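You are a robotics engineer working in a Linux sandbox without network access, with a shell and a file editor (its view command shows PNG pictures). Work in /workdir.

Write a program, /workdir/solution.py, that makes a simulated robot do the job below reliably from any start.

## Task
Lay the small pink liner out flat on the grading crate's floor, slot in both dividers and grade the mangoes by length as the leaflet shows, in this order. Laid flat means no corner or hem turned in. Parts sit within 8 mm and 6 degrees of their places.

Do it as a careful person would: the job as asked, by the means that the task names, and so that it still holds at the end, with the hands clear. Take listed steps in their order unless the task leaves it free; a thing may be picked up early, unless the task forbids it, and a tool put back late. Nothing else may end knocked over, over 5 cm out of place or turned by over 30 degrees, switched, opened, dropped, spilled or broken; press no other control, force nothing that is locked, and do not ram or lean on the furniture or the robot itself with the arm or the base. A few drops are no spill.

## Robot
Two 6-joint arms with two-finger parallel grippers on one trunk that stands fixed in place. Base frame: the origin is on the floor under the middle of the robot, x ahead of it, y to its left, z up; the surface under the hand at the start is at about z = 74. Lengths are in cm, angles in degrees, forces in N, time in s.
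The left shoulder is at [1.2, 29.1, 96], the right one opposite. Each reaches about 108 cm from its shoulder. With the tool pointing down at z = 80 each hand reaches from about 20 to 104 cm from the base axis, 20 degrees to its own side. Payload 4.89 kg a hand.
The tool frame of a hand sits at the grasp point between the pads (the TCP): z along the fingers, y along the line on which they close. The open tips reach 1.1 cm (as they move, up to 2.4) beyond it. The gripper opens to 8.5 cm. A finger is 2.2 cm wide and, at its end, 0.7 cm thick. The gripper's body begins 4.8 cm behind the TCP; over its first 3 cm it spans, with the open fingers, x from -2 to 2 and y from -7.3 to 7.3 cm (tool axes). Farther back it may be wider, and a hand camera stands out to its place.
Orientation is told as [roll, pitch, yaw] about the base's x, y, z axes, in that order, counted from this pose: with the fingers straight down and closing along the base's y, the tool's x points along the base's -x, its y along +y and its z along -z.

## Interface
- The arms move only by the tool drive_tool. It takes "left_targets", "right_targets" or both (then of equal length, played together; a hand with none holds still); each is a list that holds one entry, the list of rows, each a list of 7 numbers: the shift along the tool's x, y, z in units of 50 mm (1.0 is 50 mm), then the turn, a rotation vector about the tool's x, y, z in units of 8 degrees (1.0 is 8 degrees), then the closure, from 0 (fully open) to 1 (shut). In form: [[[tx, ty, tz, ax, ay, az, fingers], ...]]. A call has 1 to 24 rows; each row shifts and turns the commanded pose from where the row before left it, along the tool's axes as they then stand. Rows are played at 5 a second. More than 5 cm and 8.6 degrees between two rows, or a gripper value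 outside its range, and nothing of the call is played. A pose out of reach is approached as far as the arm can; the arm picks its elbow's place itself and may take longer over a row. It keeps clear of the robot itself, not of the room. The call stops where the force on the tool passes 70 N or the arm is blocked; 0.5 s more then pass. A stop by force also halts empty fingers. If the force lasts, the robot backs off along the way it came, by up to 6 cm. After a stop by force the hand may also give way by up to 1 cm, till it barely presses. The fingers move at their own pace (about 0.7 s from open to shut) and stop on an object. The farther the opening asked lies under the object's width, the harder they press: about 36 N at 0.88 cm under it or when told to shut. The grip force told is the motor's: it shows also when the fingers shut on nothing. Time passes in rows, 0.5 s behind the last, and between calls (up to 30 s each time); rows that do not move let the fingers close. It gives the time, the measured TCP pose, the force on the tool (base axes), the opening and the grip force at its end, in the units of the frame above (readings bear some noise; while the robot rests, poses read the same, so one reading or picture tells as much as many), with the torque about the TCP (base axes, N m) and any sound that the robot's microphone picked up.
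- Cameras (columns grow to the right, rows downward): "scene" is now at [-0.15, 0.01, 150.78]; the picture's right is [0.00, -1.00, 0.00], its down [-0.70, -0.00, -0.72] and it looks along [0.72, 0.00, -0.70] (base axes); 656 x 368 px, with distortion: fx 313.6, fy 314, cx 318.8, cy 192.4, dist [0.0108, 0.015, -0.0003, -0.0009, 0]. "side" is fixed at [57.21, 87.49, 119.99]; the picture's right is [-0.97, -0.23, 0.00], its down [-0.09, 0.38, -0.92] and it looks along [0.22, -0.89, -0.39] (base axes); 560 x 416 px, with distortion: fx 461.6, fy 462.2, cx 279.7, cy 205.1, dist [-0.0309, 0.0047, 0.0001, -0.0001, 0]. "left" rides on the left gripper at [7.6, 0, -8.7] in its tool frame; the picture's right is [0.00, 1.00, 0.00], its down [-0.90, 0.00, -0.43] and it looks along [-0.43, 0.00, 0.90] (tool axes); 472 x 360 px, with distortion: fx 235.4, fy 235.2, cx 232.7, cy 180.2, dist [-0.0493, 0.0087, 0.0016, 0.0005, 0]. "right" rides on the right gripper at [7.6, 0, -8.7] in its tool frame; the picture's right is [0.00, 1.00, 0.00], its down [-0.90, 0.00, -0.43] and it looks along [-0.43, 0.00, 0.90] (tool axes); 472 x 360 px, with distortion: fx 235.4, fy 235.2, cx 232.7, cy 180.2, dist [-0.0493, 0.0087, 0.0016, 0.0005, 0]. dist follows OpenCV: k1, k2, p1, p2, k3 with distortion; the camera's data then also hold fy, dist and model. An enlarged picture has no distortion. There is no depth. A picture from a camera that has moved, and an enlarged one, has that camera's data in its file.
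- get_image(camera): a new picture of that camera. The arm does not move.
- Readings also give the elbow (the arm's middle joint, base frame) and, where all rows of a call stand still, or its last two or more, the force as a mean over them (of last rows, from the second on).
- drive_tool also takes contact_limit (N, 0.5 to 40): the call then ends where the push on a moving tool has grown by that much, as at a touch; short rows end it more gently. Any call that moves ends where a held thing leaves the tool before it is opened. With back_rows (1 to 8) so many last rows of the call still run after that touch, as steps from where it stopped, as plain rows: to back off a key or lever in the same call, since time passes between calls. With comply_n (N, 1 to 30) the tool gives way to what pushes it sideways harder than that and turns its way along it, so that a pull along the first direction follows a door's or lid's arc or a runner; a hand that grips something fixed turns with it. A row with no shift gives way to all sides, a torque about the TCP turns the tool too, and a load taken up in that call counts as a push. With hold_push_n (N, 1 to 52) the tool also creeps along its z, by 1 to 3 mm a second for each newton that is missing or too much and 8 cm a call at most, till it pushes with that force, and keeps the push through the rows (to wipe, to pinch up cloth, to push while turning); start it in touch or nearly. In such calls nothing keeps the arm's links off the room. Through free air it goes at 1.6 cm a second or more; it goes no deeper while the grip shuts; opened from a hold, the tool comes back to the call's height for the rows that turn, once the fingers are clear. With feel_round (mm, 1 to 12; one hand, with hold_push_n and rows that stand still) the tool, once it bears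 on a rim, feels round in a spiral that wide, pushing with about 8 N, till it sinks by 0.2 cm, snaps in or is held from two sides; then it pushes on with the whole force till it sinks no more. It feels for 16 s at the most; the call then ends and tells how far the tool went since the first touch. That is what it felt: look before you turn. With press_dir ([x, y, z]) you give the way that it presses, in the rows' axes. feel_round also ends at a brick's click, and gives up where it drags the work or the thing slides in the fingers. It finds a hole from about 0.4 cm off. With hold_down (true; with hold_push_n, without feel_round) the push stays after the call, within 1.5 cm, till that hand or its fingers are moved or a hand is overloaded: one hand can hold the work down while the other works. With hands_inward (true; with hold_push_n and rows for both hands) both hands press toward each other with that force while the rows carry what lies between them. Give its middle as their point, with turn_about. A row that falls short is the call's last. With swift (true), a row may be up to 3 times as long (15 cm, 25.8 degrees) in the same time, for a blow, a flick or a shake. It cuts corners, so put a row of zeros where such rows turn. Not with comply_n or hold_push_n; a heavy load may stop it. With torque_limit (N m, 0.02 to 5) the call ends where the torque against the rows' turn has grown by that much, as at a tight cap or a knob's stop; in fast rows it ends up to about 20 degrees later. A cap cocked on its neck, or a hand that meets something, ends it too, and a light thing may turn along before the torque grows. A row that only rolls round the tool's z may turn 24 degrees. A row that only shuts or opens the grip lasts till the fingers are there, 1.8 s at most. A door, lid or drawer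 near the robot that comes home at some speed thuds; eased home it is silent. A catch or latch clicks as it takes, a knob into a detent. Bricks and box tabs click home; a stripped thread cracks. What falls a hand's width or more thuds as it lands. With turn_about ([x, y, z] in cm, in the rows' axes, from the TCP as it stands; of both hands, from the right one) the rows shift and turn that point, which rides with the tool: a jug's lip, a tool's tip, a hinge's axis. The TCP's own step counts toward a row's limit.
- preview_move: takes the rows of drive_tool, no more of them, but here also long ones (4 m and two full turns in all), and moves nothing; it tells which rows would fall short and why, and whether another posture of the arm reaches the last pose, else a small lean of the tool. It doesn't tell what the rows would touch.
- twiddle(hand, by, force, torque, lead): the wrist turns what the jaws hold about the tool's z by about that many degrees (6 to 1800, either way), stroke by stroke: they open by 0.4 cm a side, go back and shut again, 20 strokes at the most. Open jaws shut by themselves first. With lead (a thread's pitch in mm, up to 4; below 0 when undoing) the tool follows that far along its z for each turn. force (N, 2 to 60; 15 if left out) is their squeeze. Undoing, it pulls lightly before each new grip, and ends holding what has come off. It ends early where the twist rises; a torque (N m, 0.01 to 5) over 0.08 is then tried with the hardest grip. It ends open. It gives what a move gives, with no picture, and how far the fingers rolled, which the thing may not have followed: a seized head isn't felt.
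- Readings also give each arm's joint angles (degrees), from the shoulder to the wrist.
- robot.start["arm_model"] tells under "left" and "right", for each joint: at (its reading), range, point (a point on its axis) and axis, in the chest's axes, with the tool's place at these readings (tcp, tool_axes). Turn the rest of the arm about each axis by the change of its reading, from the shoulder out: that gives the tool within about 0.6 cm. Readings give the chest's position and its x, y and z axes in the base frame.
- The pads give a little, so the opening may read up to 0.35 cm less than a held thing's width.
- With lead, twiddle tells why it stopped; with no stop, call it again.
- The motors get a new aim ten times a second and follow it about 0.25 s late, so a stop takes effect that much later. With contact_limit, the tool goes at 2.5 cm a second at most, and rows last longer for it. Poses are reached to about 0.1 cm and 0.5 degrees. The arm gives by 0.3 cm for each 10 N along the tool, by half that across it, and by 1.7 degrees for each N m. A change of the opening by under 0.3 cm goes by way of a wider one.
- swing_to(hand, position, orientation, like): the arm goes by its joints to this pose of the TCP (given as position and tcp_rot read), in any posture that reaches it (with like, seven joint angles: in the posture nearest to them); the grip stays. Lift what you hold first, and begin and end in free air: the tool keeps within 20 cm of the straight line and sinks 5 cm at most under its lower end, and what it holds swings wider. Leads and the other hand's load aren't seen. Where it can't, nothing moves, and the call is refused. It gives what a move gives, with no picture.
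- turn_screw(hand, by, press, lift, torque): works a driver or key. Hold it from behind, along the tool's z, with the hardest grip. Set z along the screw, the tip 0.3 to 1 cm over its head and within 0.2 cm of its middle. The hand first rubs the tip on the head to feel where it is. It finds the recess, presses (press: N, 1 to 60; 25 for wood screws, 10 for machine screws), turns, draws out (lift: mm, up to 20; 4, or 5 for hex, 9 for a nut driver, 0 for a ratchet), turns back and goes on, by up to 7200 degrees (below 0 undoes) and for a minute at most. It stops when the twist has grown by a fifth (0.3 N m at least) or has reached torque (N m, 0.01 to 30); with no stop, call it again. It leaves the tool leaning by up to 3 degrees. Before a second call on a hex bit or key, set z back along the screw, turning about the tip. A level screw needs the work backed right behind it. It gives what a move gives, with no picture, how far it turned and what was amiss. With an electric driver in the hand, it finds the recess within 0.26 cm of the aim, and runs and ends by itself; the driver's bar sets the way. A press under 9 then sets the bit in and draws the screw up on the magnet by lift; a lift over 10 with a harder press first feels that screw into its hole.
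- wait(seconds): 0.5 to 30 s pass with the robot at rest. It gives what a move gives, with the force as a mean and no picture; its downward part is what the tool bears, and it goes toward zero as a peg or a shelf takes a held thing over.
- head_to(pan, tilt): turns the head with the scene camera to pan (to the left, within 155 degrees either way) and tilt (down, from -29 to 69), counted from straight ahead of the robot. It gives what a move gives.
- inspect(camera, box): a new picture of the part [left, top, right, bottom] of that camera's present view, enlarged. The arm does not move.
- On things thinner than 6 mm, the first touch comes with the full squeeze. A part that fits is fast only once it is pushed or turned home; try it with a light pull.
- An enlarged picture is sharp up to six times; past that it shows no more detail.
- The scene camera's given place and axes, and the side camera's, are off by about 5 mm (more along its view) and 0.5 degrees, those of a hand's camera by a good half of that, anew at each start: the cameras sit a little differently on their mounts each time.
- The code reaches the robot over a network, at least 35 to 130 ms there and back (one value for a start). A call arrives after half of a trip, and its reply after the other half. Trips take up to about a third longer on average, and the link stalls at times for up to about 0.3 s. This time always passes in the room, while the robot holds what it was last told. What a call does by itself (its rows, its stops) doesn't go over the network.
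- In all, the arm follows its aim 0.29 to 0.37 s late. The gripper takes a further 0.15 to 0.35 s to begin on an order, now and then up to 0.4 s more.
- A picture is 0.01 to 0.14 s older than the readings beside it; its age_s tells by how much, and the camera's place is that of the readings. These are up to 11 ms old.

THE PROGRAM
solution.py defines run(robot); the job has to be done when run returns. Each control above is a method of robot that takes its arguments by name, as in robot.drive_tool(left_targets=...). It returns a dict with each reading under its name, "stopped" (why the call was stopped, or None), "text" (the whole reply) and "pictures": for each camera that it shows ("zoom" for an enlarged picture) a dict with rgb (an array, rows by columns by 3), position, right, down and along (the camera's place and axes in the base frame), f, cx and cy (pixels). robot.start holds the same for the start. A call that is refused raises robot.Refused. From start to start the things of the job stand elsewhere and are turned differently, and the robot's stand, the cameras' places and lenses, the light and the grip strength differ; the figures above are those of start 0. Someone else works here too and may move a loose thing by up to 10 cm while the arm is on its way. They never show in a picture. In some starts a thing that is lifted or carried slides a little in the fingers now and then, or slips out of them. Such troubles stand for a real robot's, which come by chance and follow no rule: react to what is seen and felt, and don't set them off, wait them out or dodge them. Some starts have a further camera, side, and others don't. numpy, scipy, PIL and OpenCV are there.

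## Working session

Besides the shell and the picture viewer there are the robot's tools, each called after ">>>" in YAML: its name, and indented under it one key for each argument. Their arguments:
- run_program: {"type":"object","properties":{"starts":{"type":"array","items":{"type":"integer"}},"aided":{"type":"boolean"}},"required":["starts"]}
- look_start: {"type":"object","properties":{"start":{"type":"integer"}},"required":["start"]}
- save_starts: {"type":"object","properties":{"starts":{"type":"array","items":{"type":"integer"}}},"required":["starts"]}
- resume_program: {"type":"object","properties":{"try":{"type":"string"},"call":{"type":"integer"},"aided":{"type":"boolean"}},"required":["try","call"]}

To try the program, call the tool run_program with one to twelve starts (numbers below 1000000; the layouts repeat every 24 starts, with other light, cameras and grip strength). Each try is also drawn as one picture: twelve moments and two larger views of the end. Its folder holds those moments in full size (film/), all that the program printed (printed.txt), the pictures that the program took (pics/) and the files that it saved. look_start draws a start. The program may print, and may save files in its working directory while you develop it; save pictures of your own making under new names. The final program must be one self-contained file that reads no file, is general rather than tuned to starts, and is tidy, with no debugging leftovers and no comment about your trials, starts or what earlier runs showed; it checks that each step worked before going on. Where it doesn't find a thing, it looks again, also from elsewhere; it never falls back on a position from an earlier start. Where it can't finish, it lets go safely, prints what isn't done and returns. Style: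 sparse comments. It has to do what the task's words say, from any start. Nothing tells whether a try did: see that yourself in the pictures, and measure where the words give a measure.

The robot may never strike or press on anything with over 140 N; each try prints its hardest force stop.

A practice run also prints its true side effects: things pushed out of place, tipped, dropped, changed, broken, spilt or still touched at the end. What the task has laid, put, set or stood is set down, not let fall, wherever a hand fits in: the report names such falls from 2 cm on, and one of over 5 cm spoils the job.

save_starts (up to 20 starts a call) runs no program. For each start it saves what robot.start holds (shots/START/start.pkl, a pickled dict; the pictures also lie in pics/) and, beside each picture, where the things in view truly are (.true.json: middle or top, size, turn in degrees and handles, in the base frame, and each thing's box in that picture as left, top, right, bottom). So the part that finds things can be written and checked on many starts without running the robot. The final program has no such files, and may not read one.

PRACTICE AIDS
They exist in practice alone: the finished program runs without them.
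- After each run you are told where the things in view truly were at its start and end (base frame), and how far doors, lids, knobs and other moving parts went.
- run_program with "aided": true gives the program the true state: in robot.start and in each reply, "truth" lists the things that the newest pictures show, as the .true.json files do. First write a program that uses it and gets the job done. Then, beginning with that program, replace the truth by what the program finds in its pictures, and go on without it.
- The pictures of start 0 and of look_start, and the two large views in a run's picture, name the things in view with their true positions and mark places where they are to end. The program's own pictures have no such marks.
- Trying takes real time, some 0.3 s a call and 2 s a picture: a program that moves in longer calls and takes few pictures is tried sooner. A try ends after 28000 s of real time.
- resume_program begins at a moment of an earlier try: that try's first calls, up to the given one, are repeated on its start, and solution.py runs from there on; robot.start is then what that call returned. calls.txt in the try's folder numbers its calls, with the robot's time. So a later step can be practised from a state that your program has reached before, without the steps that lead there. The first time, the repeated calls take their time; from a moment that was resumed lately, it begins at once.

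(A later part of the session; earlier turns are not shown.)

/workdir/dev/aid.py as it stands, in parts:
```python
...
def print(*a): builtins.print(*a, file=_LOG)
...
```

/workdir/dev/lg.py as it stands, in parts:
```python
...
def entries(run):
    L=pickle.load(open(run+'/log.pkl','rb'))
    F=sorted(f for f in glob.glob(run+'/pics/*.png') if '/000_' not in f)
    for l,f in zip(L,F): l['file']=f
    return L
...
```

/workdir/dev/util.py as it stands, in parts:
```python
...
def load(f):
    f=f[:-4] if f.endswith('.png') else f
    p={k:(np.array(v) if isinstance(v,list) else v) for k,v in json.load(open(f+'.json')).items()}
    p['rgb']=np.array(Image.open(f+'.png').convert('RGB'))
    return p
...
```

```bash
cd /workdir; cat dev/base.py dev/ba.py dev/lg.py dev/tr.py dev/mont.py dev/util.py dev/pr.sh; cat dev/e2.py; ls runs | tr '\n' ' '; df -h /workdir | tail -1
```

```text
import numpy as np
import cv2
from scipy.spatial.transform import Rotation as Rot

R0 = np.diag([-1.0, 1.0, -1.0])

def rot(roll=0.0, pitch=0.0, yaw=0.0):
    return Rot.from_euler('xyz', [roll, pitch, yaw], degrees=True).as_matrix() @ R0

def angles(R):
    return Rot.from_matrix(R @ R0).as_euler('xyz', degrees=True)

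def wrap(a):
    return (a + 180.0) % 360.0 - 180.0

def reach(h, p, R):
    """Distance from shoulder to wrist, heading of the arm, turn of the last joint."""
    s = 1.0 if h == 'left' else -1.0
    z = R[:, 2]
    w = np.asarray(p, float) - 24.21 * z - [6.0, 42.0 * s, 96.0]
    r = np.hypot(w[0], w[1])
    a = np.arctan2(w[1], w[0]) + s * np.arcsin(min(1.0, 13.35 / r))
    fwd, side = np.array([np.cos(a), np.sin(a), 0]), np.array([-np.sin(a), np.cos(a), 0])
    a5 = np.cross(z, side)
    a5 /= np.linalg.norm(a5)
    e = w - 10.0 * a5
    return np.hypot(e @ fwd, e[2]), np.degrees(a), np.degrees(np.arctan2(-R[:, 1] @ a5, -R[:, 0] @ a5))

def unwound(h, p, R):
    e = angles(R)
    _, head, turn = reach(h, p, R)
    e[2] = head + turn + wrap(e[2] - head - turn)
    return e

class Bot:
    def __init__(self, robot):
        self.r = robot
        self.last = robot.start
        self.grip = {h: float(np.clip(1 - robot.start[h + '_gripper_width'] / 8.5, 0, 1)) for h in ('left', 'right')}
    def pose(self, h):
        return np.array(self.last[h + '_position'], float), rot(*self.last[h + '_tcp_rot'])
    def rows(self, h, way, step=4.0, turn=7.5):
        p, R = self.pose(h)
        g = self.grip[h]
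        out = []
        for w in way:
            q = p if w[0] is None else np.array(w[0], float)
            Q = R if w[1] is None else w[1]
            g = g if len(w) < 3 or w[2] is None else w[2]
            a, b = unwound(h, p, R), unwound(h, q, Q)
            n = max(1, int(np.ceil(max(np.linalg.norm(q - p) / step, np.linalg.norm(b - a) / turn))))
            if len(w) > 3: n = max(n, w[3])
            d = (q - p) / n
            for i in range(1, n + 1):
                N = rot(*(a + (b - a) * i / n))
                out.append([*(R.T @ d / 5), *(Rot.from_matrix(R.T @ N).as_rotvec(degrees=True) / 8), g])
                R = N
            p = q
        return [[float(v) for v in r] for r in out]
    def go(self, step=4.0, turn=7.5, left=None, right=None, **kw):
        rows = {h: self.rows(h, w, step, turn) for h, w in (('left', left), ('right', right)) if w}
        n = max(len(r) for r in rows.values())
        for h, r in rows.items():
            r += [[0.0] * 6 + [r[-1][6]]] * (n - len(r))
        for i in range(0, n, 24):
            self.last = self.r.drive_tool(**{h + '_targets': [r[i:i + 24]] for h, r in rows.items()}, **kw)
            for h, r in rows.items():
                self.grip[h] = r[i:i + 24][-1][6]
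            if self.last['stopped']:
                break
        return self.last

def project(pic, P):
    d = np.asarray(P, float) - pic['position']
    c = np.stack([d @ pic['right'], d @ pic['down'], d @ pic['along']], -1)
    x, y = c[..., 0] / c[..., 2], c[..., 1] / c[..., 2]
    k1, k2, p1, p2, k3 = pic.get('dist', np.zeros(5))
    r2 = x * x + y * y
    k = 1 + r2 * (k1 + r2 * (k2 + r2 * k3))
    x, y = x * k + 2 * p1 * x * y + p2 * (r2 + 2 * x * x), y * k + p1 * (r2 + 2 * y * y) + 2 * p2 * x * y
    return np.stack([pic['f'] * x + pic['cx'], pic.get('fy', pic['f']) * y + pic['cy']], -1)

def zoom(robot, cam, pic, pts):
    uv = project(pic, pts)
    lo, hi = uv.min(0), uv.max(0)
    h, w = pic['rgb'].shape[:2]
    box = [int(max(0, lo[0])), int(max(0, lo[1])), int(min(w, hi[0] + 1)), int(min(h, hi[1] + 1))]
    return robot.inspect(camera=cam, box=box)['pictures']['zoom']

def brief(r, h):
    return ' '.join(f"{k[-5:]}={r.get(h + '_' + k)}" for k in ('position', 'tcp_rot', 'force', 'gripper_width', 'gripper_force')) + f" t={r.get('time_s')} " + ' | '.join(l[:110] for l in r['text'].split('\n') if not l.startswith(('left_', 'right_', 'chest', 'head', 'time_s', 'left joints', 'right joints')))

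def truth(r, name):
    return [t for t in r['truth'] if t['name'] == name]

def liner(r):
    return [(t['centre'], t['own_corners'], t['top_z'], t['lies_open']) for t in truth(r, 'small pink liner')]
from util import *
from base import *
from scipy.optimize import least_squares
fs=['runs/005_start0/pics/004_right','runs/005_start0/pics/008_right','runs/005_start0/pics/012_right','runs/006_start0/pics/005_right','runs/006_start0/pics/009_right','runs/006_start0/pics/013_right']
pics=[load(f) for f in fs]
def fix(p,c):
    M=np.stack([p['right'],p['down'],p['along']],1)
    q=dict(p); q['position']=p['position']+M@c[:3]
    M=M@Rot.from_rotvec(c[3:6],degrees=True).as_matrix()
    q['right'],q['down'],q['along']=M.T
    return q
def blobs(p):
    f=p['rgb'].astype(np.float32)
    g=f[...,2]/(f[...,0]+8)
    t=g-cv2.morphologyEx(cv2.GaussianBlur(g,(0,0),0.8),cv2.MORPH_OPEN,np.ones((25,25),np.uint8))
    n,l,s,c=cv2.connectedComponentsWithStats((t>0.25).astype(np.uint8))
    out=[]
    for i in range(1,n):
        if 12<s[i,4]<900:
            m=cv2.dilate((l==i).astype(np.uint8),np.ones((3,3),np.uint8))*np.clip(t-0.08,0,0.35)
            M=cv2.moments(m); out.append((M['m10']/M['m00'],M['m01']/M['m00']))
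    return np.array(out)
B=[blobs(p) for p in pics]
I,J=[a.ravel() for a in np.meshgrid(np.arange(-4,5),np.arange(-4,5))]
def holes(x): return np.stack([79+x[9]+J*x[7],-3+x[10]-I*x[6],0*I+x[8]],1)
x=np.array([0,0,0,0,0,0,3.2,1.9,74.6,0,0.])
if __name__=='__main__':
  for it,th in enumerate((5,4,3,2,1.2)):
    M=[]
    for p,b in zip(pics,B):
        uv=project(fix(p,x),holes(x)); d=np.linalg.norm(uv[:,None]-b[None],axis=2)
        k=d.min(1)<th; M.append((k,b[d.argmin(1)][k]))
    f=lambda x: np.concatenate([(project(fix(p,x),holes(x))[k]-b).ravel() for p,(k,b) in zip(pics,M)]+[[(x[8]-74.6)*1]])
    r=least_squares(f,x,loss='soft_l1',f_scale=0.3); x=r.x
    print([int(k.sum()) for k,b in M],x.round(3),np.std(r.fun).round(3))
  for p,(k,b) in zip(pics,M): e=project(fix(p,x),holes(x))[k]-b; print(e.mean(0).round(2),e.std(0).round(2))
  np.save('dev/cal0_right.npy',x)
  def rect(p,z,s=22):
    U,V=np.meshgrid(np.arange(-22*s,22*s+1)/s,np.arange(16*s,-16*s-1,-1)/s)
    uv=project(fix(p,x),np.stack([79+V,-3-U,0*U+z],-1)).astype(np.float32)
    return cv2.remap(p['rgb'],uv[...,0],uv[...,1],cv2.INTER_CUBIC)
  save('dev/m.png',np.vstack([np.hstack([rect(pics[i],85) for i in r]) for r in ((0,1),(2,3))]))
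import pickle,glob,json,cv2,numpy as np
def entries(run):
    L=pickle.load(open(run+'/log.pkl','rb'))
    F=sorted(f for f in glob.glob(run+'/pics/*.png') if '/000_' not in f)
    for l,f in zip(L,F): l['file']=f
    return L
def pic(l):
    p=json.load(open(l['file'][:-4]+'.json')); p['rgb']=cv2.imread(l['file'])[...,::-1].copy(); return p
import json,glob
def start_truth(s):
    d={}
    for f in sorted(glob.glob(f'/workdir/shots/{s}/pics/000_*.true.json')):
        t=json.load(open(f))
        t=t if isinstance(t,list) else t.get('things',t)
        for o in t:
            if 'centre' not in o: continue
            L=d.setdefault(o['name'],[])
            if not any(abs(o['centre'][0]-q['centre'][0])+abs(o['centre'][1]-q['centre'][1])<0.5 for q in L): L.append(o)
    return d
import sys
from PIL import Image, ImageDraw
# usage: mont.py out cols scale files... (suffix :r to rotate by 180)
out,cols,sc=sys.argv[1],int(sys.argv[2]),float(sys.argv[3])
ims=[]
for f in sys.argv[4:]:
    r=f.endswith(':r'); f=f[:-2] if r else f
    im=Image.open(f).convert('RGB')
    if r: im=im.rotate(180)
    im=im.resize((int(im.width*sc),int(im.height*sc)),Image.LANCZOS)
    ImageDraw.Draw(im).text((3,3),'/'.join(f.split('/')[-3:]),fill='red')
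    ims.append(im)
w=max(i.width for i in ims);h=max(i.height for i in ims)
W=Image.new('RGB',(w*cols,h*((len(ims)+cols-1)//cols)))
for k,i in enumerate(ims): W.paste(i,((k%cols)*w,(k//cols)*h))
W.save(out)
import json, sys, glob, numpy as np, cv2
from PIL import Image
sys.path.insert(0,'/workdir/dev')
def load(f):
    f=f[:-4] if f.endswith('.png') else f
    p={k:(np.array(v) if isinstance(v,list) else v) for k,v in json.load(open(f+'.json')).items()}
    p['rgb']=np.array(Image.open(f+'.png').convert('RGB'))
    return p
def save(f,a): Image.fromarray(np.clip(a,0,255).astype(np.uint8)).save(f)
#!/bin/bash
# print the output of the last N runs
for d in $(ls -d /workdir/runs/* | tail -${1:-1}); do echo "== $d"; cut -c1-${2:-260} $d/printed.txt; done

def run(robot):
    job = Job(robot); arms = job.arms; eyes = job.eyes
    P = builtins.print
    for hand in SHOULDER: arms.rest(hand)
    eyes.scene = eyes.picture('scene'); job.crate = eyes.crate(eyes.scene, None)
    eyes.mangoes(eyes.scene, job)
    key = round(eyes.rough_dividers()[0], 0)
    V = {88: 0, 77: 1, 80: 2}[key]
    near = [m for m in job.mangoes if m.pose[0, 3] < 90]
    for k, m in enumerate(near):
        out = []
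        for under in ((0.2, 0.35, 0.5, 0.65) if V < 2 else ((0.9, 1.05)[k % 2],)):
            roll = 0 if V != 1 else (20 if m.pose[1, 3] > -45 else -20) * (1 if abs(yaw_of(m.pose)) < 90 else -1)
            T = m.pose @ frame((0, 0, 0), turned('xz', (roll, 0 if abs(yaw_of(m.pose)) < 90 else 180)) @ DOWN) @ level(z=-1.35)
            if not out: arms.travel('right', shifted(T, 7 * way_out(T)), m.grade.width + 1)
            arms.move('right', T, step=1.5)
            arms.move('right', *[(None, o) for o in np.linspace(m.grade.width + 0.3, m.grade.width - under, 6)], (None, None, 3))
            w, f, T0 = arms.width('right'), arms.state['right_gripper_force'], arms.pose('right')
            arms.move('right', shifted(T, 1.5 * UP), (None, None, 5), step=1.5)
            fz = arms.state['right_force'][2]
            t = min(eyes.named(eyes.picture('right'), 'mango'), key=lambda t: np.linalg.norm(t['centre'] - m.pose[:3, 3]))
            out.append('%.2f: w%.2f>%.2f F%.1f>%.1f z%.1f t%d fz%.1f' % (under, w, arms.width('right'), f, arms.state['right_gripper_force'], t['centre'][2] - m.pose[2, 3], t['tilt'], fz))
            arms.move('right', shifted(T0, -0.1 * UP), step=0.5)
            arms.move('right', *[(None, o) for o in np.linspace(m.grade.width, m.grade.width + 1, 4)], (None, None, 2))
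        P(m.grade.name, m.pose[:2, 3], '\n   ' + '\n   '.join(out))
        arms.move('right', shifted(T, 7 * way_out(T)), step=1.5)
003_start0 004_start0 005_start0 006_start0 007_start0 007_start10 007_start15 007_start18 008_start0 008_start10 008_start12 008_start15 008_start18 008_start20 008_start21 008_start22 008_start23 008_start3 009_start0 009_start10 009_start15 009_start18 009_start20 009_start21 010_start0 010_start10 010_start15 010_start18 011_start0 011_start10 011_start15 011_start18 011_start20 011_start23 012_start0 012_start20 012_start23 013_start0 013_start20 013_start23 014_start0 014_start20 014_start23 015_start0 015_start10 015_start15 015_start18 015_start20 015_start23 016_start0 016_start13 016_start16 016_start4 017_start0 017_start13 017_start16 017_start4 018_start0 019_start0 019_start16 019_start4 020_start0 020_start13 020_start16 020_start6 020_start7 020_start9 021_start0 021_start13 021_start16 021_start6 021_start7 021_start9 022_start0 022_start13 022_start16 022_start6 022_start7 022_start9 023_start1 023_start11 023_start13 023_start16 023_start19 023_start2 023_start4 023_start6 023_start7 023_start9 024_start0 024_start10 024_start18 024_start20 025_start0 025_start10 025_start20 026_start13 /dev/vda        252G  2.3G   79G   3% /
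```

```bash
cd /workdir; python3 - <<'E'
import sys; sys.path.insert(0,'dev')
from lg import *
for r in ['023_start1','023_start13','023_start7']:
    E=entries('runs/'+r) if False else None
E
cat dev/lg.py; ls runs/023_start1 runs/023_start1/pics | head -40; ls shots/0 shots/0/pics; python3 -c "
import json
d=json.load(open('shots/0/pics/000_scene.true.json'))
print(json.dumps(d)[:6000])"
```

```text
import pickle,glob,json,cv2,numpy as np
def entries(run):
    L=pickle.load(open(run+'/log.pkl','rb'))
    F=sorted(f for f in glob.glob(run+'/pics/*.png') if '/000_' not in f)
    for l,f in zip(L,F): l['file']=f
    return L
def pic(l):
    p=json.load(open(l['file'][:-4]+'.json')); p['rgb']=cv2.imread(l['file'])[...,::-1].copy(); return p
runs/023_start1:
calls.txt
film
film.png
log.pkl
log.txt
pics
printed.txt
solution.py

runs/023_start1/pics:
000_left.json
000_left.png
000_right.json
000_right.png
000_scene.json
000_scene.png
000_side.json
000_side.png
003_scene.json
003_scene.png
004_zoom.json
004_zoom.png
006_left.json
006_left.png
009_left.json
009_left.png
013_right.json
013_right.png
016_right.json
016_right.png
018_right.json
018_right.png
022_left.json
022_left.png
030_left.json
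030_left.png
037_left.json
037_left.png
043_left.json
shots/0:
pics
start.pkl

shots/0/pics:
000_left.json
000_left.png
000_left.true.json
000_right.json
000_right.png
000_right.true.json
000_scene.json
000_scene.png
000_scene.true.json
000_side.json
000_side.png
000_side.true.json
{"time_s": 0.0, "things": [{"name": "small pink liner", "centre": [80.0, 40.5, 74.1], "corners": [[63.1, 50.4, 74.0], [63.9, 29.5, 74.0], [96.8, 30.7, 74.0], [96.1, 51.5, 74.0]], "top_z": 74.6, "own_corners": [[63.9, 29.5, 74.0], [96.8, 30.7, 74.0], [96.1, 51.5, 74.0], [63.1, 50.4, 74.0]], "lies_open": 1.0, "box": [155, 163, 238, 232]}, {"name": "grading crate's floor", "top": [79.0, -3.0, 74.8], "size": [34.4, 23.0], "yaw": -90.0}, {"name": "crate divider", "centre": [88.2, 25.7, 79.1], "size": [23.6, 0.4, 9.4], "yaw": -6.0, "tilt": 0, "foot_top_z": [74.4, 83.8], "box": [233, 139, 253, 199]}, {"name": "crate divider", "centre": [87.8, 22.1, 79.1], "size": [23.6, 0.4, 9.4], "yaw": -6.0, "tilt": 0, "foot_top_z": [74.4, 83.8], "box": [245, 151, 265, 200]}, {"name": "long netted mango", "centre": [69.4, -30.0, 76.5], "size": [12.2, 5.8, 5.3], "yaw": 7.0, "tilt": 6, "foot_top_z": [73.2, 79.8], "box": [399, 194, 423, 225]}, {"name": "long netted mango", "centre": [96.4, -39.7, 76.5], "size": [12.2, 5.8, 5.3], "yaw": 174.0, "tilt": 6, "foot_top_z": [73.2, 79.8], "box": [412, 148, 430, 170]}, {"name": "long netted mango", "centre": [80.7, -50.7, 76.5], "size": [12.2, 5.8, 5.3], "yaw": -21.0, "tilt": 6, "foot_top_z": [73.2, 79.8], "box": [454, 172, 474, 200]}, {"name": "medium netted mango", "centre": [84.3, -30.4, 76.3], "size": [10.2, 5.3, 4.9], "yaw": -176.0, "tilt": 6, "foot_top_z": [73.3, 79.3], "box": [394, 169, 412, 191]}, {"name": "medium netted mango", "centre": [68.1, -39.0, 76.3], "size": [10.2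, 5.3, 4.9], "yaw": -3.0, "tilt": 6, "foot_top_z": [73.3, 79.3], "box": [430, 199, 450, 227]}, {"name": "medium netted mango", "centre": [98.2, -51.1, 76.3], "size": [10.2, 5.3, 4.9], "yaw": 7.0, "tilt": 6, "foot_top_z": [73.3, 79.3], "box": [443, 145, 459, 165]}, {"name": "short netted mango", "centre": [105.5, -20.4, 76.1], "size": [8.3, 4.8, 4.5], "yaw": 14.0, "tilt": 16, "foot_top_z": [73.2, 79.0], "box": [360, 137, 374, 146]}, {"name": "short netted mango", "centre": [80.2, -39.7, 76.1], "size": [8.3, 4.8, 4.5], "yaw": 180.0, "tilt": 16, "foot_top_z": [73.2, 79.0], "box": [423, 178, 440, 198]}, {"name": "short netted mango", "centre": [65.8, -50.4, 76.1], "size": [8.3, 4.8, 4.5], "yaw": 164.0, "tilt": 16, "foot_top_z": [73.2, 79.0], "box": [469, 208, 489, 230]}, {"name": "grading crate", "centre": [79.0, -3.0, 79.5], "size": [40.4, 29.0, 11.0], "yaw": -90.0, "tilt": 0, "foot_top_z": [74.0, 85.0], "box": [260, 145, 394, 224]}]}
```

```bash
cd /workdir; python3 - <<'E'
import sys; sys.path.insert(0,'dev')
from lg import *
for r in ['023_start1','023_start13','023_start7','023_start6','023_start11','023_start19']:
    E=entries('runs/'+r)
    print(r,' '.join(f"{e['file'].split('/')[-1][:3]}{e['tag']}" for e in E))
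E
python3 dev/mont.py dev/m.png 2 1.0 runs/023_start1/pics/003_scene.png runs/023_start1/pics/004_zoom.png runs/023_start13/pics/003_scene.png runs/023_start13/pics/004_zoom.png; python3 -c "
from PIL import Image; print(Image.open('/workdir/runs/023_start1/pics/004_zoom.png').size)"; cat runs/023_start1/pics/004_zoom.json
```

```text
023_start1 003scene 004zoom 006cal 009cal 013cal 016cal 018cal 022liner 030slid 037scooped 043hang 052crate 059crate 063holder 067crate 071divnear 078divheld 081divside 082divscene 088divin 092crate 095divnear 102divheld 105divside 106divscene 112divin 115crate 118survey 120survey 122survey 124mango 126near 133held 140bay 142mango 145near 151held 159bay 161mango 163near 169held 176bay 178mango 180near 186held 193bay 196near 200held 207bay 209mango 211near 217held 224mango 226mango 228near 233held 240bay 242mango 244near 250held 256mango 258mango 260near 266held 273bay 276mango 278near 283held 291bay 293mango 295near 300held 308bay 310mango 312near 318held 324mango 326mango 328near 334held 340bay 342crate
023_start13 003scene 004zoom 008cal 010cal 014cal 017cal 019cal 024liner 032slid 039scooped 045hang 055crate 063crate 068holder 072crate 076divnear 083divheld 084divscene 090divin 094crate 096divnear 103divheld 104divscene 110divin 112crate 115divnear 122divheld 123divscene 128divin 132crate 134survey 136survey 138survey 141mango 143near 149held 155bay 158mango 160near 167held 174bay 176near 182held 188mango 191mango 194near 201held 207bay 209mango 211near 217held 223bay 226mango 228near 234held 242bay 245mango 247near 253held 261bay 264near 268held 275bay 278mango 280near 287held 293bay 296near 301held 307bay
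023_start7 003scene 004zoom 008cal 010cal 015cal 018cal 020cal 024liner 032slid 038scooped 044hang 054crate 063crate 067holder 072crate 076divnear 083divheld 086divside 087divscene 093divin 097crate 101divnear 109divheld 112divside 113divscene 119divin 123crate 126survey 128survey 130survey 132mango 134near 140held 149bay 151mango 153near 160held 167bay 170near 175held 182bay 184mango 186near 193held 199mango 202mango 204near 210held 217bay
023_start6 003scene 004zoom 008cal 010cal 014cal 017cal 019cal 024liner 032slid 039scooped 045hang 055crate 062crate 067holder 072crate 077divnear 085divheld 087divside 088divscene 094divin 098crate 102divnear 109divheld 113divside 114divscene 120divin 123crate 126survey 128survey 130survey 132mango 134near 141held 148bay 150mango 153near 160held 168bay 170mango 172near 178held 185bay 188near 193held 199bay 203mango 205near 210held 217bay 220near 225held 231bay 236near 240held 246bay 249mango 251near 256held 263mango 265mango 267near 273held 281bay 283mango 285near 291held 297mango 299mango 301near 308held 314bay 316mango 318near 324held 331bay 334mango 336near 341held 348bay
023_start11 003scene 004zoom 006cal 009cal 013cal 016cal 018cal 022liner 030slid 037scooped 043hang 052crate 059crate 063holder 068crate 072divnear 079divheld 082divside 083divscene 089divin 093crate 096divnear 103divheld 106divside 107divscene 113divin 116crate 119survey 121survey 123survey 125mango 127near 134held 141bay 143mango 146near 152held
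023_start19 003scene 004zoom 008cal 010cal 014cal 017cal 019cal 024liner 033slid 040scooped 046hang 056crate 064crate 070holder 074crate 079divnear 086divheld 089divside 090divscene 096divin 101crate 105divnear 112divheld 116divside 117divscene 123divin 127crate 130survey 132survey 134survey 136mango 139near 145held 154bay 156mango 158near 165held 172bay 174mango 176near 182held 190bay
(656, 373)
{"position": [-0.17, -1.11, 150.88], "right": [-0.1313, -0.9913, 0.0], "down": [-0.6823, 0.0903, -0.7255], "along": [0.7192, -0.0952, -0.6882], "f": 544.3, "cx": 313.4, "cy": 216.7, "age_s": 0.038}
```

View /workdir/dev/m.png

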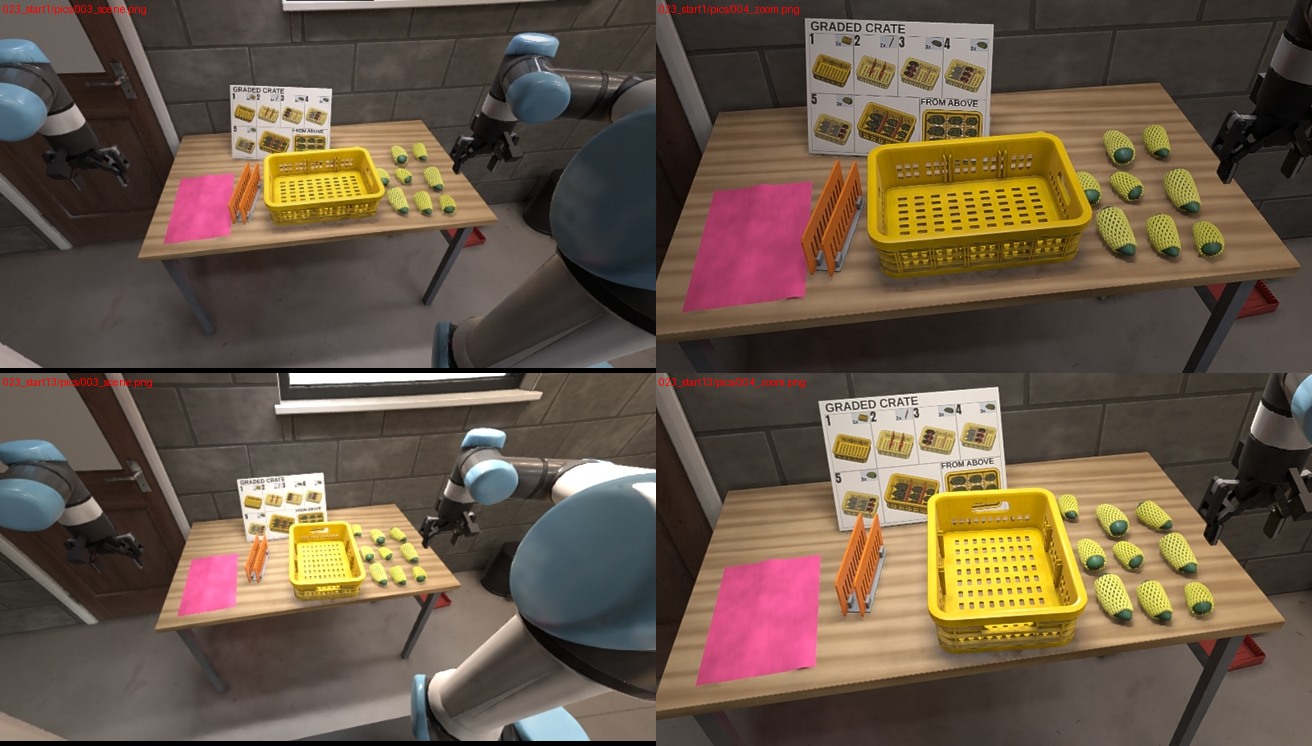

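```bash
cd /workdir; R=runs/023_start1/pics; python3 dev/mont.py dev/m.png 4 1.0 $R/006_left.png:r $R/009_left.png:r $R/013_right.png:r $R/018_right.png:r $R/022_left.png:r $R/030_left.png:r $R/052_right.png:r $R/063_left.png:r $R/071_left.png:r $R/078_left.png:r $R/081_right.png:r $R/088_left.png:r
```

```text
(no output)
```

View /workdir/dev/m.png

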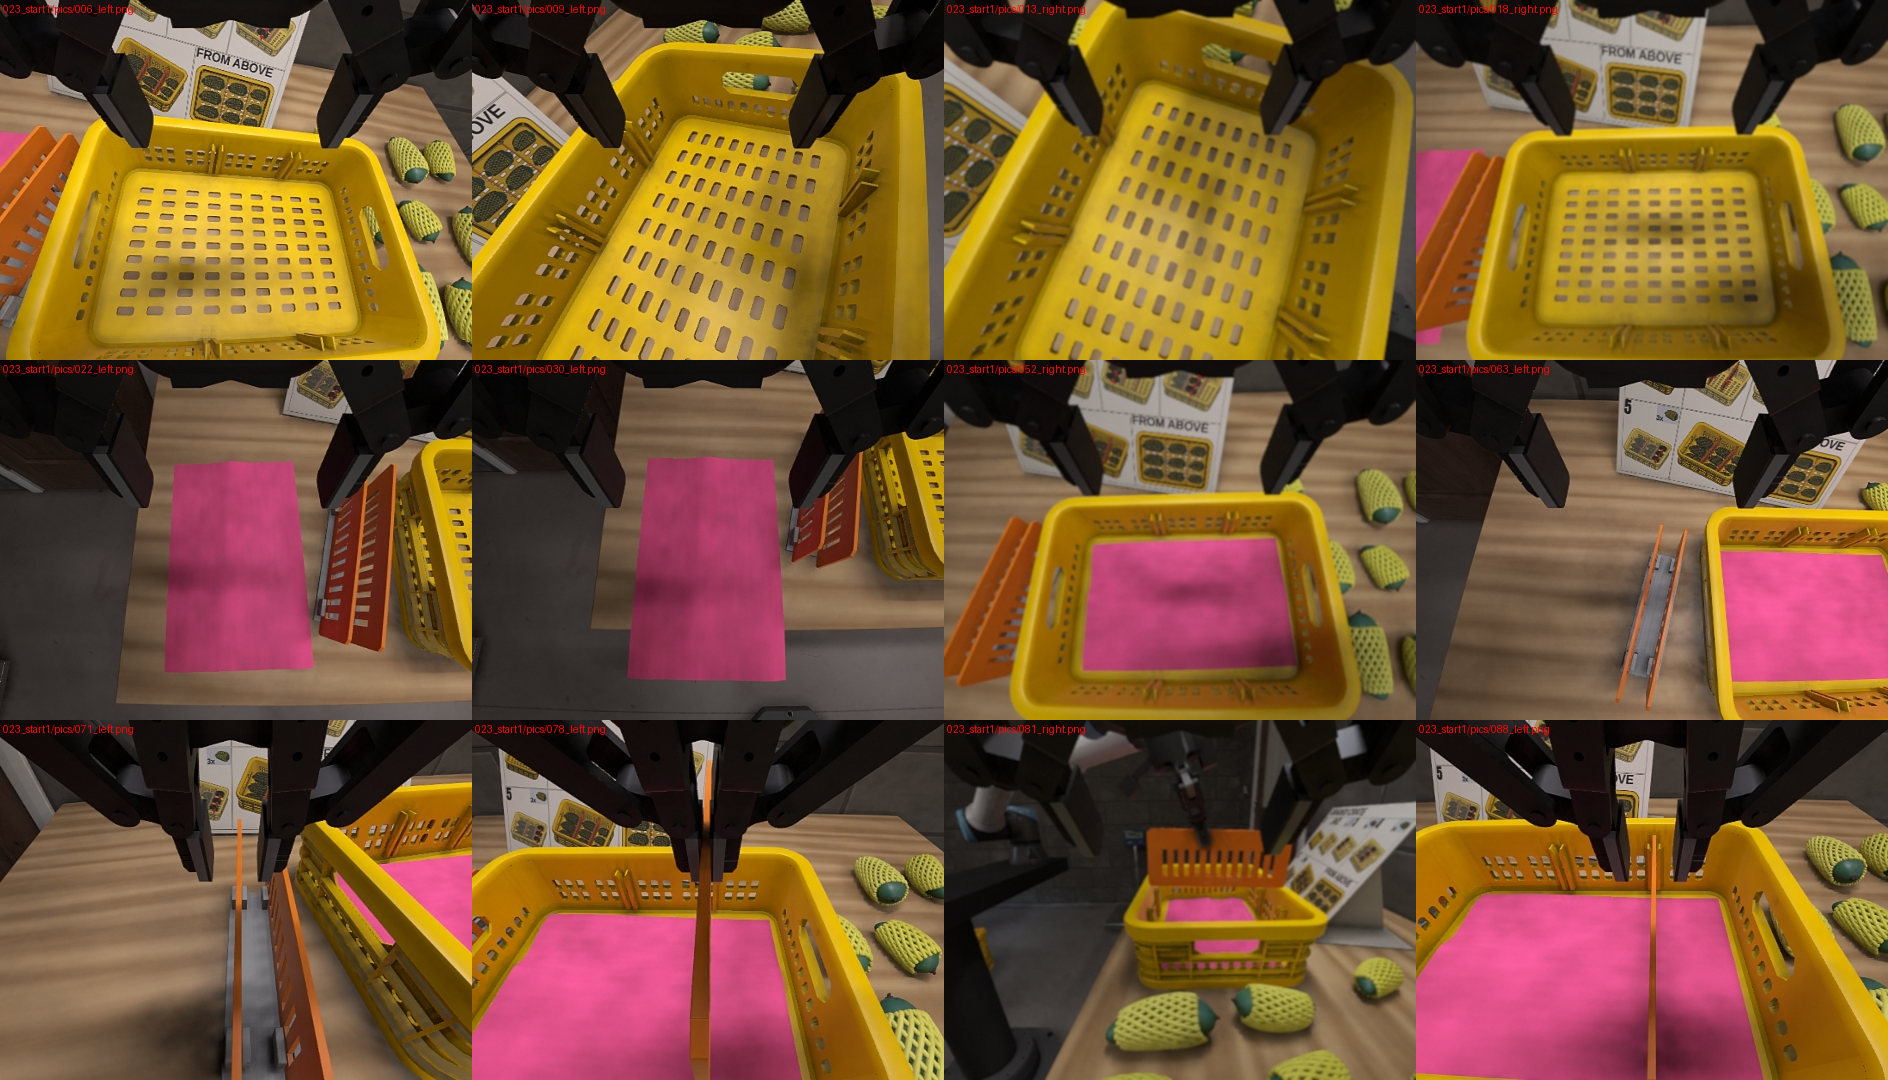

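```bash
cd /workdir; R=runs/023_start6/pics; python3 dev/mont.py dev/m.png 4 1.0 $R/126_right.png:r $R/128_right.png:r $R/130_right.png:r $R/132_right.png:r $R/134_*.png:r $R/141_*.png:r $R/148_right.png:r $R/217_right.png:r $R/281_right.png:r $R/324_*.png:r $R/341_*.png:r $R/348_right.png:r 2>&1 | tail -1; ls $R/134* $R/141* $R/324* $R/341*
```

```text
FileNotFoundError: [Errno 2] No such file or directory: 'runs/023_start6/pics/134_*.png'
runs/023_start6/pics/134_right.json
runs/023_start6/pics/134_right.png
runs/023_start6/pics/141_right.json
runs/023_start6/pics/141_right.png
runs/023_start6/pics/324_right.json
runs/023_start6/pics/324_right.png
runs/023_start6/pics/341_right.json
runs/023_start6/pics/341_right.png
```

```bash
cd /workdir; R=runs/023_start6/pics; python3 dev/mont.py dev/m.png 4 1.0 $(for n in 126 128 130 132 134 141 148 217 281 324 341 348; do echo $(ls $R/${n}_*.png):r; done)
```

```text
(no output)
```

View /workdir/dev/m.png

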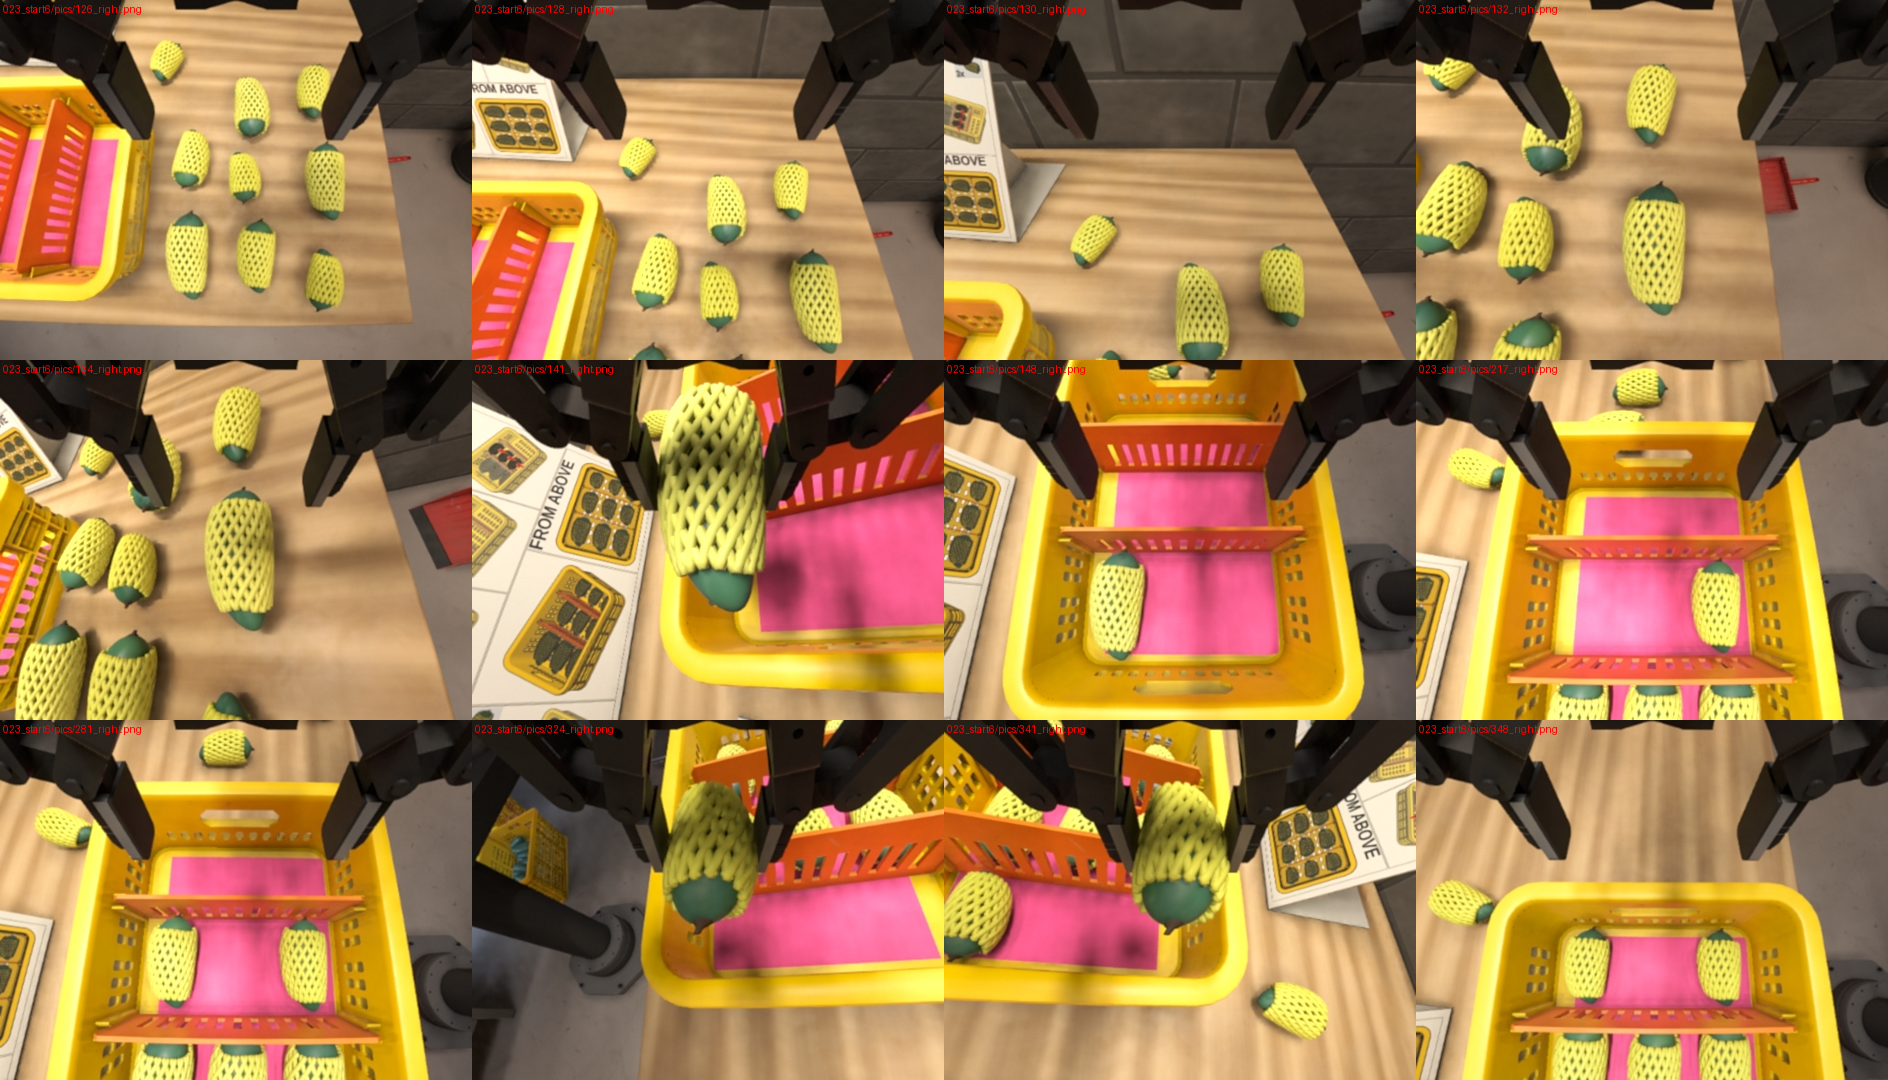

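```bash
cd /workdir; python3 - <<'E'
import sys; sys.path.insert(0,'dev')
from lg import *
for r in ['023_start1','023_start6','023_start13','023_start7','023_start11','023_start19']:
    E=entries('runs/'+r); last=None; lc=None
    print(r)
    for e in E:
        l=[t for t in e['truth'] if 'liner' in t['name'] and 'own_corners' in t]
        c=[t for t in e['truth'] if t['name']=="grading crate's floor"]
        if c:
            s=(c[0]['top'][:2],c[0]['yaw'])
            if s!=lc: print('   crate',e['file'].split('/')[-1][:3],e['tag'],s); lc=s
        if l and e['tag'] not in('hang','scooped'):
            K=np.array(l[0]['own_corners']); m=K.mean(0).round(2)
            if last is None or np.abs(m-last).max()>0.12:
                print('  ',e['file'].split('/')[-1][:3],e['tag'],m,K[:,:2].tolist(),l[0]['top_z']); last=m
E
```

```text
023_start1
   crate 003 scene ([79.0, -13.0], -90.0)
   003 scene [80.   30.52 74.  ] [[63.9, 19.5], [96.9, 20.7], [96.1, 41.5], [63.1, 40.4]] 74.6
   030 slid [69.4  30.62 73.88] [[52.8, 20.4], [85.8, 20.0], [86.0, 40.9], [53.0, 41.2]] 74.6
   052 crate [ 79.15 -13.45  75.  ] [[68.4, 2.8], [69.1, -30.2], [90.0, -29.7], [89.1, 3.3]] 75.8
   059 crate [ 79.1 -13.1  75. ] [[68.9, 3.5], [68.5, -29.5], [89.4, -29.7], [89.6, 3.3]] 75.9
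   088 divin [ 79.53 -13.2   74.97] [[69.3, 3.4], [68.9, -29.6], [89.9, -29.8], [90.0, 3.2]] 76.0
   140 bay [ 79.7 -13.1  74.8] [[69.8, 3.7], [68.7, -29.3], [89.7, -29.9], [90.6, 3.1]] 75.3
023_start6
   crate 003 scene ([84.0, -8.0], -90.0)
   003 scene [85.02 35.5  74.  ] [[68.9, 24.5], [101.9, 25.6], [101.1, 46.5], [68.2, 45.4]] 74.6
   032 slid [74.5 35.6 73.9] [[58.0, 25.2], [91.0, 25.1], [91.0, 46.0], [58.0, 46.1]] 74.6
   055 crate [83.42 -8.15 74.8 ] [[73.9, 8.9], [72.1, -24.1], [93.0, -25.2], [94.7, 7.8]] 75.4
   062 crate [83.92 -8.   74.8 ] [[73.7, 8.6], [73.3, -24.4], [94.2, -24.6], [94.5, 8.4]] 75.3
   094 divin [83.02 -8.   74.8 ] [[72.7, 8.6], [72.4, -24.4], [93.4, -24.6], [93.6, 8.4]] 75.2
   crate 120 divin ([84.0, -8.1], -90.0)
023_start13
   crate 003 scene ([80.1, -18.0], -5.0)
   003 scene [80.   30.52 74.  ] [[63.9, 19.5], [96.9, 20.7], [96.1, 41.5], [63.1, 40.4]] 74.6
   032 slid [69.5  30.58 73.9 ] [[53.0, 20.2], [86.0, 20.1], [86.0, 41.0], [53.0, 41.0]] 74.6
   055 crate [ 79.9 -18.   75.2] [[62.8, -27.3], [95.6, -29.4], [97.0, -8.6], [64.2, -6.7]] 76.5
   063 crate [ 80.05 -18.28  75.2 ] [[62.6, -27.1], [95.4, -30.1], [97.5, -9.4], [64.7, -6.5]] 76.5
   155 bay [ 80.08 -18.25  75.35] [[62.6, -27.0], [95.3, -30.2], [97.5, -9.4], [64.9, -6.4]] 76.9
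   crate 167 held ([80.1, -17.8], -5.0)
   167 held [ 80.03 -18.13  75.25] [[62.5, -26.8], [95.3, -30.1], [97.5, -9.4], [64.8, -6.2]] 76.5
   174 bay [ 79.97 -18.08  74.8 ] [[62.5, -26.8], [95.2, -30.1], [97.5, -9.4], [64.7, -6.0]] 75.5
023_start7
   crate 003 scene ([79.0, -13.0], -90.0)
   003 scene [80.   30.52 74.  ] [[63.9, 19.5], [96.9, 20.7], [96.1, 41.5], [63.1, 40.4]] 74.6
   032 slid [69.15 30.5  73.88] [[52.6, 20.1], [85.6, 20.0], [85.7, 40.9], [52.7, 41.0]] 74.6
   054 crate [ 79.18 -13.45  75.05] [[68.0, 2.3], [69.9, -30.6], [90.8, -29.2], [88.0, 3.7]] 76.4
   063 crate [ 79.05 -13.    75.78] [[69.0, 3.6], [68.6, -29.4], [89.4, -29.6], [89.2, 3.4]] 77.1
   093 divin [ 79.05 -13.12  75.32] [[69.0, 3.5], [68.4, -29.5], [89.4, -29.7], [89.4, 3.2]] 77.0
   119 divin [ 79.05 -13.1   74.88] [[68.8, 3.5], [68.4, -29.5], [89.4, -29.7], [89.6, 3.3]] 75.7
023_start11
   crate 003 scene ([84.0, -8.0], -90.0)
   003 scene [85.02 35.5  74.  ] [[68.9, 24.5], [101.9, 25.6], [101.1, 46.5], [68.2, 45.4]] 74.6
   030 slid [74.45 35.58 73.88] [[58.0, 25.1], [91.0, 25.2], [90.9, 46.1], [57.9, 45.9]] 74.6
   052 crate [84.05 -8.65 75.05] [[72.9, 7.3], [74.4, -25.6], [95.3, -24.6], [93.6, 8.3]] 76.6
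   059 crate [83.88 -7.98 75.1 ] [[73.3, 8.4], [73.6, -24.6], [94.6, -24.3], [94.0, 8.6]] 76.5
   113 divin [84.08 -7.98 75.22] [[73.6, 8.5], [73.7, -24.5], [94.7, -24.4], [94.3, 8.5]] 76.7
   141 bay [83.78 -7.95 74.88] [[73.2, 8.4], [73.5, -24.6], [94.5, -24.3], [93.9, 8.7]] 76.6
023_start19
   crate 003 scene ([79.0, -13.0], -90.0)
   003 scene [80.   30.52 74.  ] [[63.9, 19.5], [96.9, 20.7], [96.1, 41.5], [63.1, 40.4]] 74.6
   033 slid [69.6  30.45 73.9 ] [[53.2, 19.9], [86.2, 20.1], [86.0, 41.0], [53.0, 40.8]] 74.6
   056 crate [ 79.03 -13.65  75.22] [[67.9, 2.3], [69.4, -30.6], [90.3, -29.6], [88.5, 3.3]] 76.7
   064 crate [ 79.  -13.2  75.2] [[68.6, 3.3], [68.6, -29.7], [89.5, -29.7], [89.3, 3.3]] 76.8
   crate 123 divin ([79.0, -13.1], -90.0)
   123 divin [ 78.9  -13.3   75.45] [[68.5, 3.2], [68.5, -29.8], [89.5, -29.7], [89.1, 3.1]] 77.3
   172 bay [ 79.   -13.15  74.93] [[68.7, 3.4], [68.4, -29.6], [89.4, -29.7], [89.5, 3.3]] 76.2
```

```bash
cd /workdir; for s in 6 1 7 19; do echo == $s; grep -v '^ now\|^ take\|^ put\|^long\|^medium\|^short' runs/023_start$s/log.txt | cut -c1-220; done; sed -n 78,100p runs/023_start6/calls.txt | cut -c1-250
```

```text
== 6
liner [[68.9, 24.5, 74.0], [101.9, 25.6, 74.0], [101.1, 46.5, 74.0], [68.2, 45.4, 74.0]] 74.6 1.0
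liner [[68.9, 24.5, 74.0], [101.9, 25.6, 74.0], [101.1, 46.5, 74.0], [68.2, 45.4, 74.0]] 74.6 1.0
liner [[58.0, 25.2, 73.8], [91.0, 25.1, 74.0], [91.0, 46.0, 74.0], [58.0, 46.1, 73.8]] 74.6 1.0
liner [[73.9, 8.9, 74.8], [72.1, -24.1, 74.8], [93.0, -25.2, 74.8], [94.7, 7.8, 74.8]] 75.4 1.0
liner [[73.7, 8.6, 74.8], [73.3, -24.4, 74.8], [94.2, -24.6, 74.8], [94.5, 8.4, 74.8]] 75.3 1.0
divider [86.9 21.8 79.1] -6.000000000000001
divider grip 0.4
divider left 0.2634387974463949 [1.0, 0.0, 3.7]
divider [ 83.9 -15.9  79.5] 0.0
divider [86.5 18.2 79.1] -6.000000000000001
divider grip 0.4
divider left 0.3187475490101935 [1.2, -0.2, 4.0]
divider [84.  -4.1 79.5] 0.0
Not done: no way to bring a short mango to its place
== 1
liner [[63.9, 19.5, 74.0], [96.9, 20.7, 74.0], [96.1, 41.5, 74.0], [63.1, 40.4, 74.0]] 74.6 1.0
liner [[63.9, 19.5, 74.0], [96.9, 20.7, 74.0], [96.1, 41.5, 74.0], [63.1, 40.4, 74.0]] 74.6 1.0
liner [[52.8, 20.4, 73.7], [85.8, 20.0, 74.0], [86.0, 40.9, 74.0], [53.0, 41.2, 73.8]] 74.6 1.0
liner [[68.4, 2.8, 74.8], [69.1, -30.2, 74.8], [90.0, -29.7, 74.8], [89.1, 3.3, 75.6]] 75.8 1.0
liner [[68.9, 3.5, 74.8], [68.5, -29.5, 74.8], [89.4, -29.7, 74.8], [89.6, 3.3, 75.6]] 75.9 1.0
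divider [79.8 15.9 79.1] -13.000000000000002
divider grip 0.38
divider left 0.5434151267677475 [-0.2, 0.5, 1.7]
divider [ 79.2 -20.9  79.5] 0.0
divider [78.9 12.4 79.1] -13.000000000000002
divider grip 0.4
divider left 0.27239676943753494 [-0.4, 0.4, 1.0]
divider [79.1 -9.1 79.5] 0.0
== 7
liner [[63.9, 19.5, 74.0], [96.9, 20.7, 74.0], [96.1, 41.5, 74.0], [63.1, 40.4, 74.0]] 74.6 1.0
liner [[63.9, 19.5, 74.0], [96.9, 20.7, 74.0], [96.1, 41.5, 74.0], [63.1, 40.4, 74.0]] 74.6 1.0
liner [[52.6, 20.1, 73.7], [85.6, 20.0, 74.0], [85.7, 40.9, 74.0], [52.7, 41.0, 73.8]] 74.6 1.0
liner [[68.0, 2.3, 74.8], [69.9, -30.6, 74.8], [90.8, -29.2, 75.6], [88.0, 3.7, 75.0]] 76.4 1.0
liner [[69.0, 3.6, 74.8], [68.6, -29.4, 74.8], [89.4, -29.6, 76.4], [89.2, 3.4, 77.1]] 77.1 1.0
divider [90.6 16.1 79.1] 3.0000000000000004
divider grip 0.44
divider left 0.4002499219237958 [-0.2, 0.0, 1.1]
divider [ 79.  -20.9  79.5] 0.0
divider [90.8 12.5 79.1] 3.0000000000000004
divider grip 0.4
divider left 0.4640043103248154 [1.2, 0.7, 0.0]
divider [79.  -9.2 79.5] 0.0
Not done: no way to bring a long mango to its place
== 19
liner [[63.9, 19.5, 74.0], [96.9, 20.7, 74.0], [96.1, 41.5, 74.0], [63.1, 40.4, 74.0]] 74.6 1.0
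liner [[63.9, 19.5, 74.0], [96.9, 20.7, 74.0], [96.1, 41.5, 74.0], [63.1, 40.4, 74.0]] 74.6 1.0
liner [[53.2, 19.9, 73.8], [86.2, 20.1, 74.0], [86.0, 41.0, 74.0], [53.0, 40.8, 73.8]] 74.6 1.0
liner [[67.9, 2.3, 74.8], [69.4, -30.6, 74.8], [90.3, -29.6, 74.8], [88.5, 3.3, 76.5]] 76.7 1.0
liner [[68.6, 3.3, 74.8], [68.6, -29.7, 74.8], [89.5, -29.7, 74.8], [89.3, 3.3, 76.4]] 76.8 1.0
divider [74.4 17.  79.1] -3.0000000000000004
divider grip 0.41
divider left 0.44294469180701407 [-0.1, 0.3, 0.6]
divider [ 78.9 -20.9  79.5] 0.0
divider [74.3 13.4 79.1] -3.0000000000000004
divider grip 0.38
divider left 0.5109794516416539 [0.5, 0.2, 1.3]
divider [78.8 -9.1 79.5] 0.0
Not done: no way to bring a long mango to its place
78 175.7 s drive_tool
79 178.9 s drive_tool
80 180.1 s drive_tool
81 180.2 s get_image
82 181.4 s drive_tool
83 183.4 s drive_tool
84 185.4 s drive_tool
85 188.0 s drive_tool
86 190.8 s drive_tool
87 190.9 s get_image
88 195.4 s drive_tool
89 196.6 s drive_tool
90 196.7 s get_image
91 196.9 s get_image
92 202.5 s drive_tool
93 203.7 s drive_tool
94 206.1 s drive_tool
95 207.7 s drive_tool
96 207.8 s get_image
97 212.2 s drive_tool
98 216.6 s drive_tool
99 216.8 s get_image
100 219.5 s drive_tool
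```

```bash
cd /workdir; python3 dev/mont.py dev/m.png 4 1.0 $(for n in 062 085 087 094; do echo $(ls runs/023_start6/pics/${n}_*.png):r; done) $(for n in 054 063 093 123; do echo $(ls runs/023_start7/pics/${n}_*.png):r; done)
```

```text
(no output)
```

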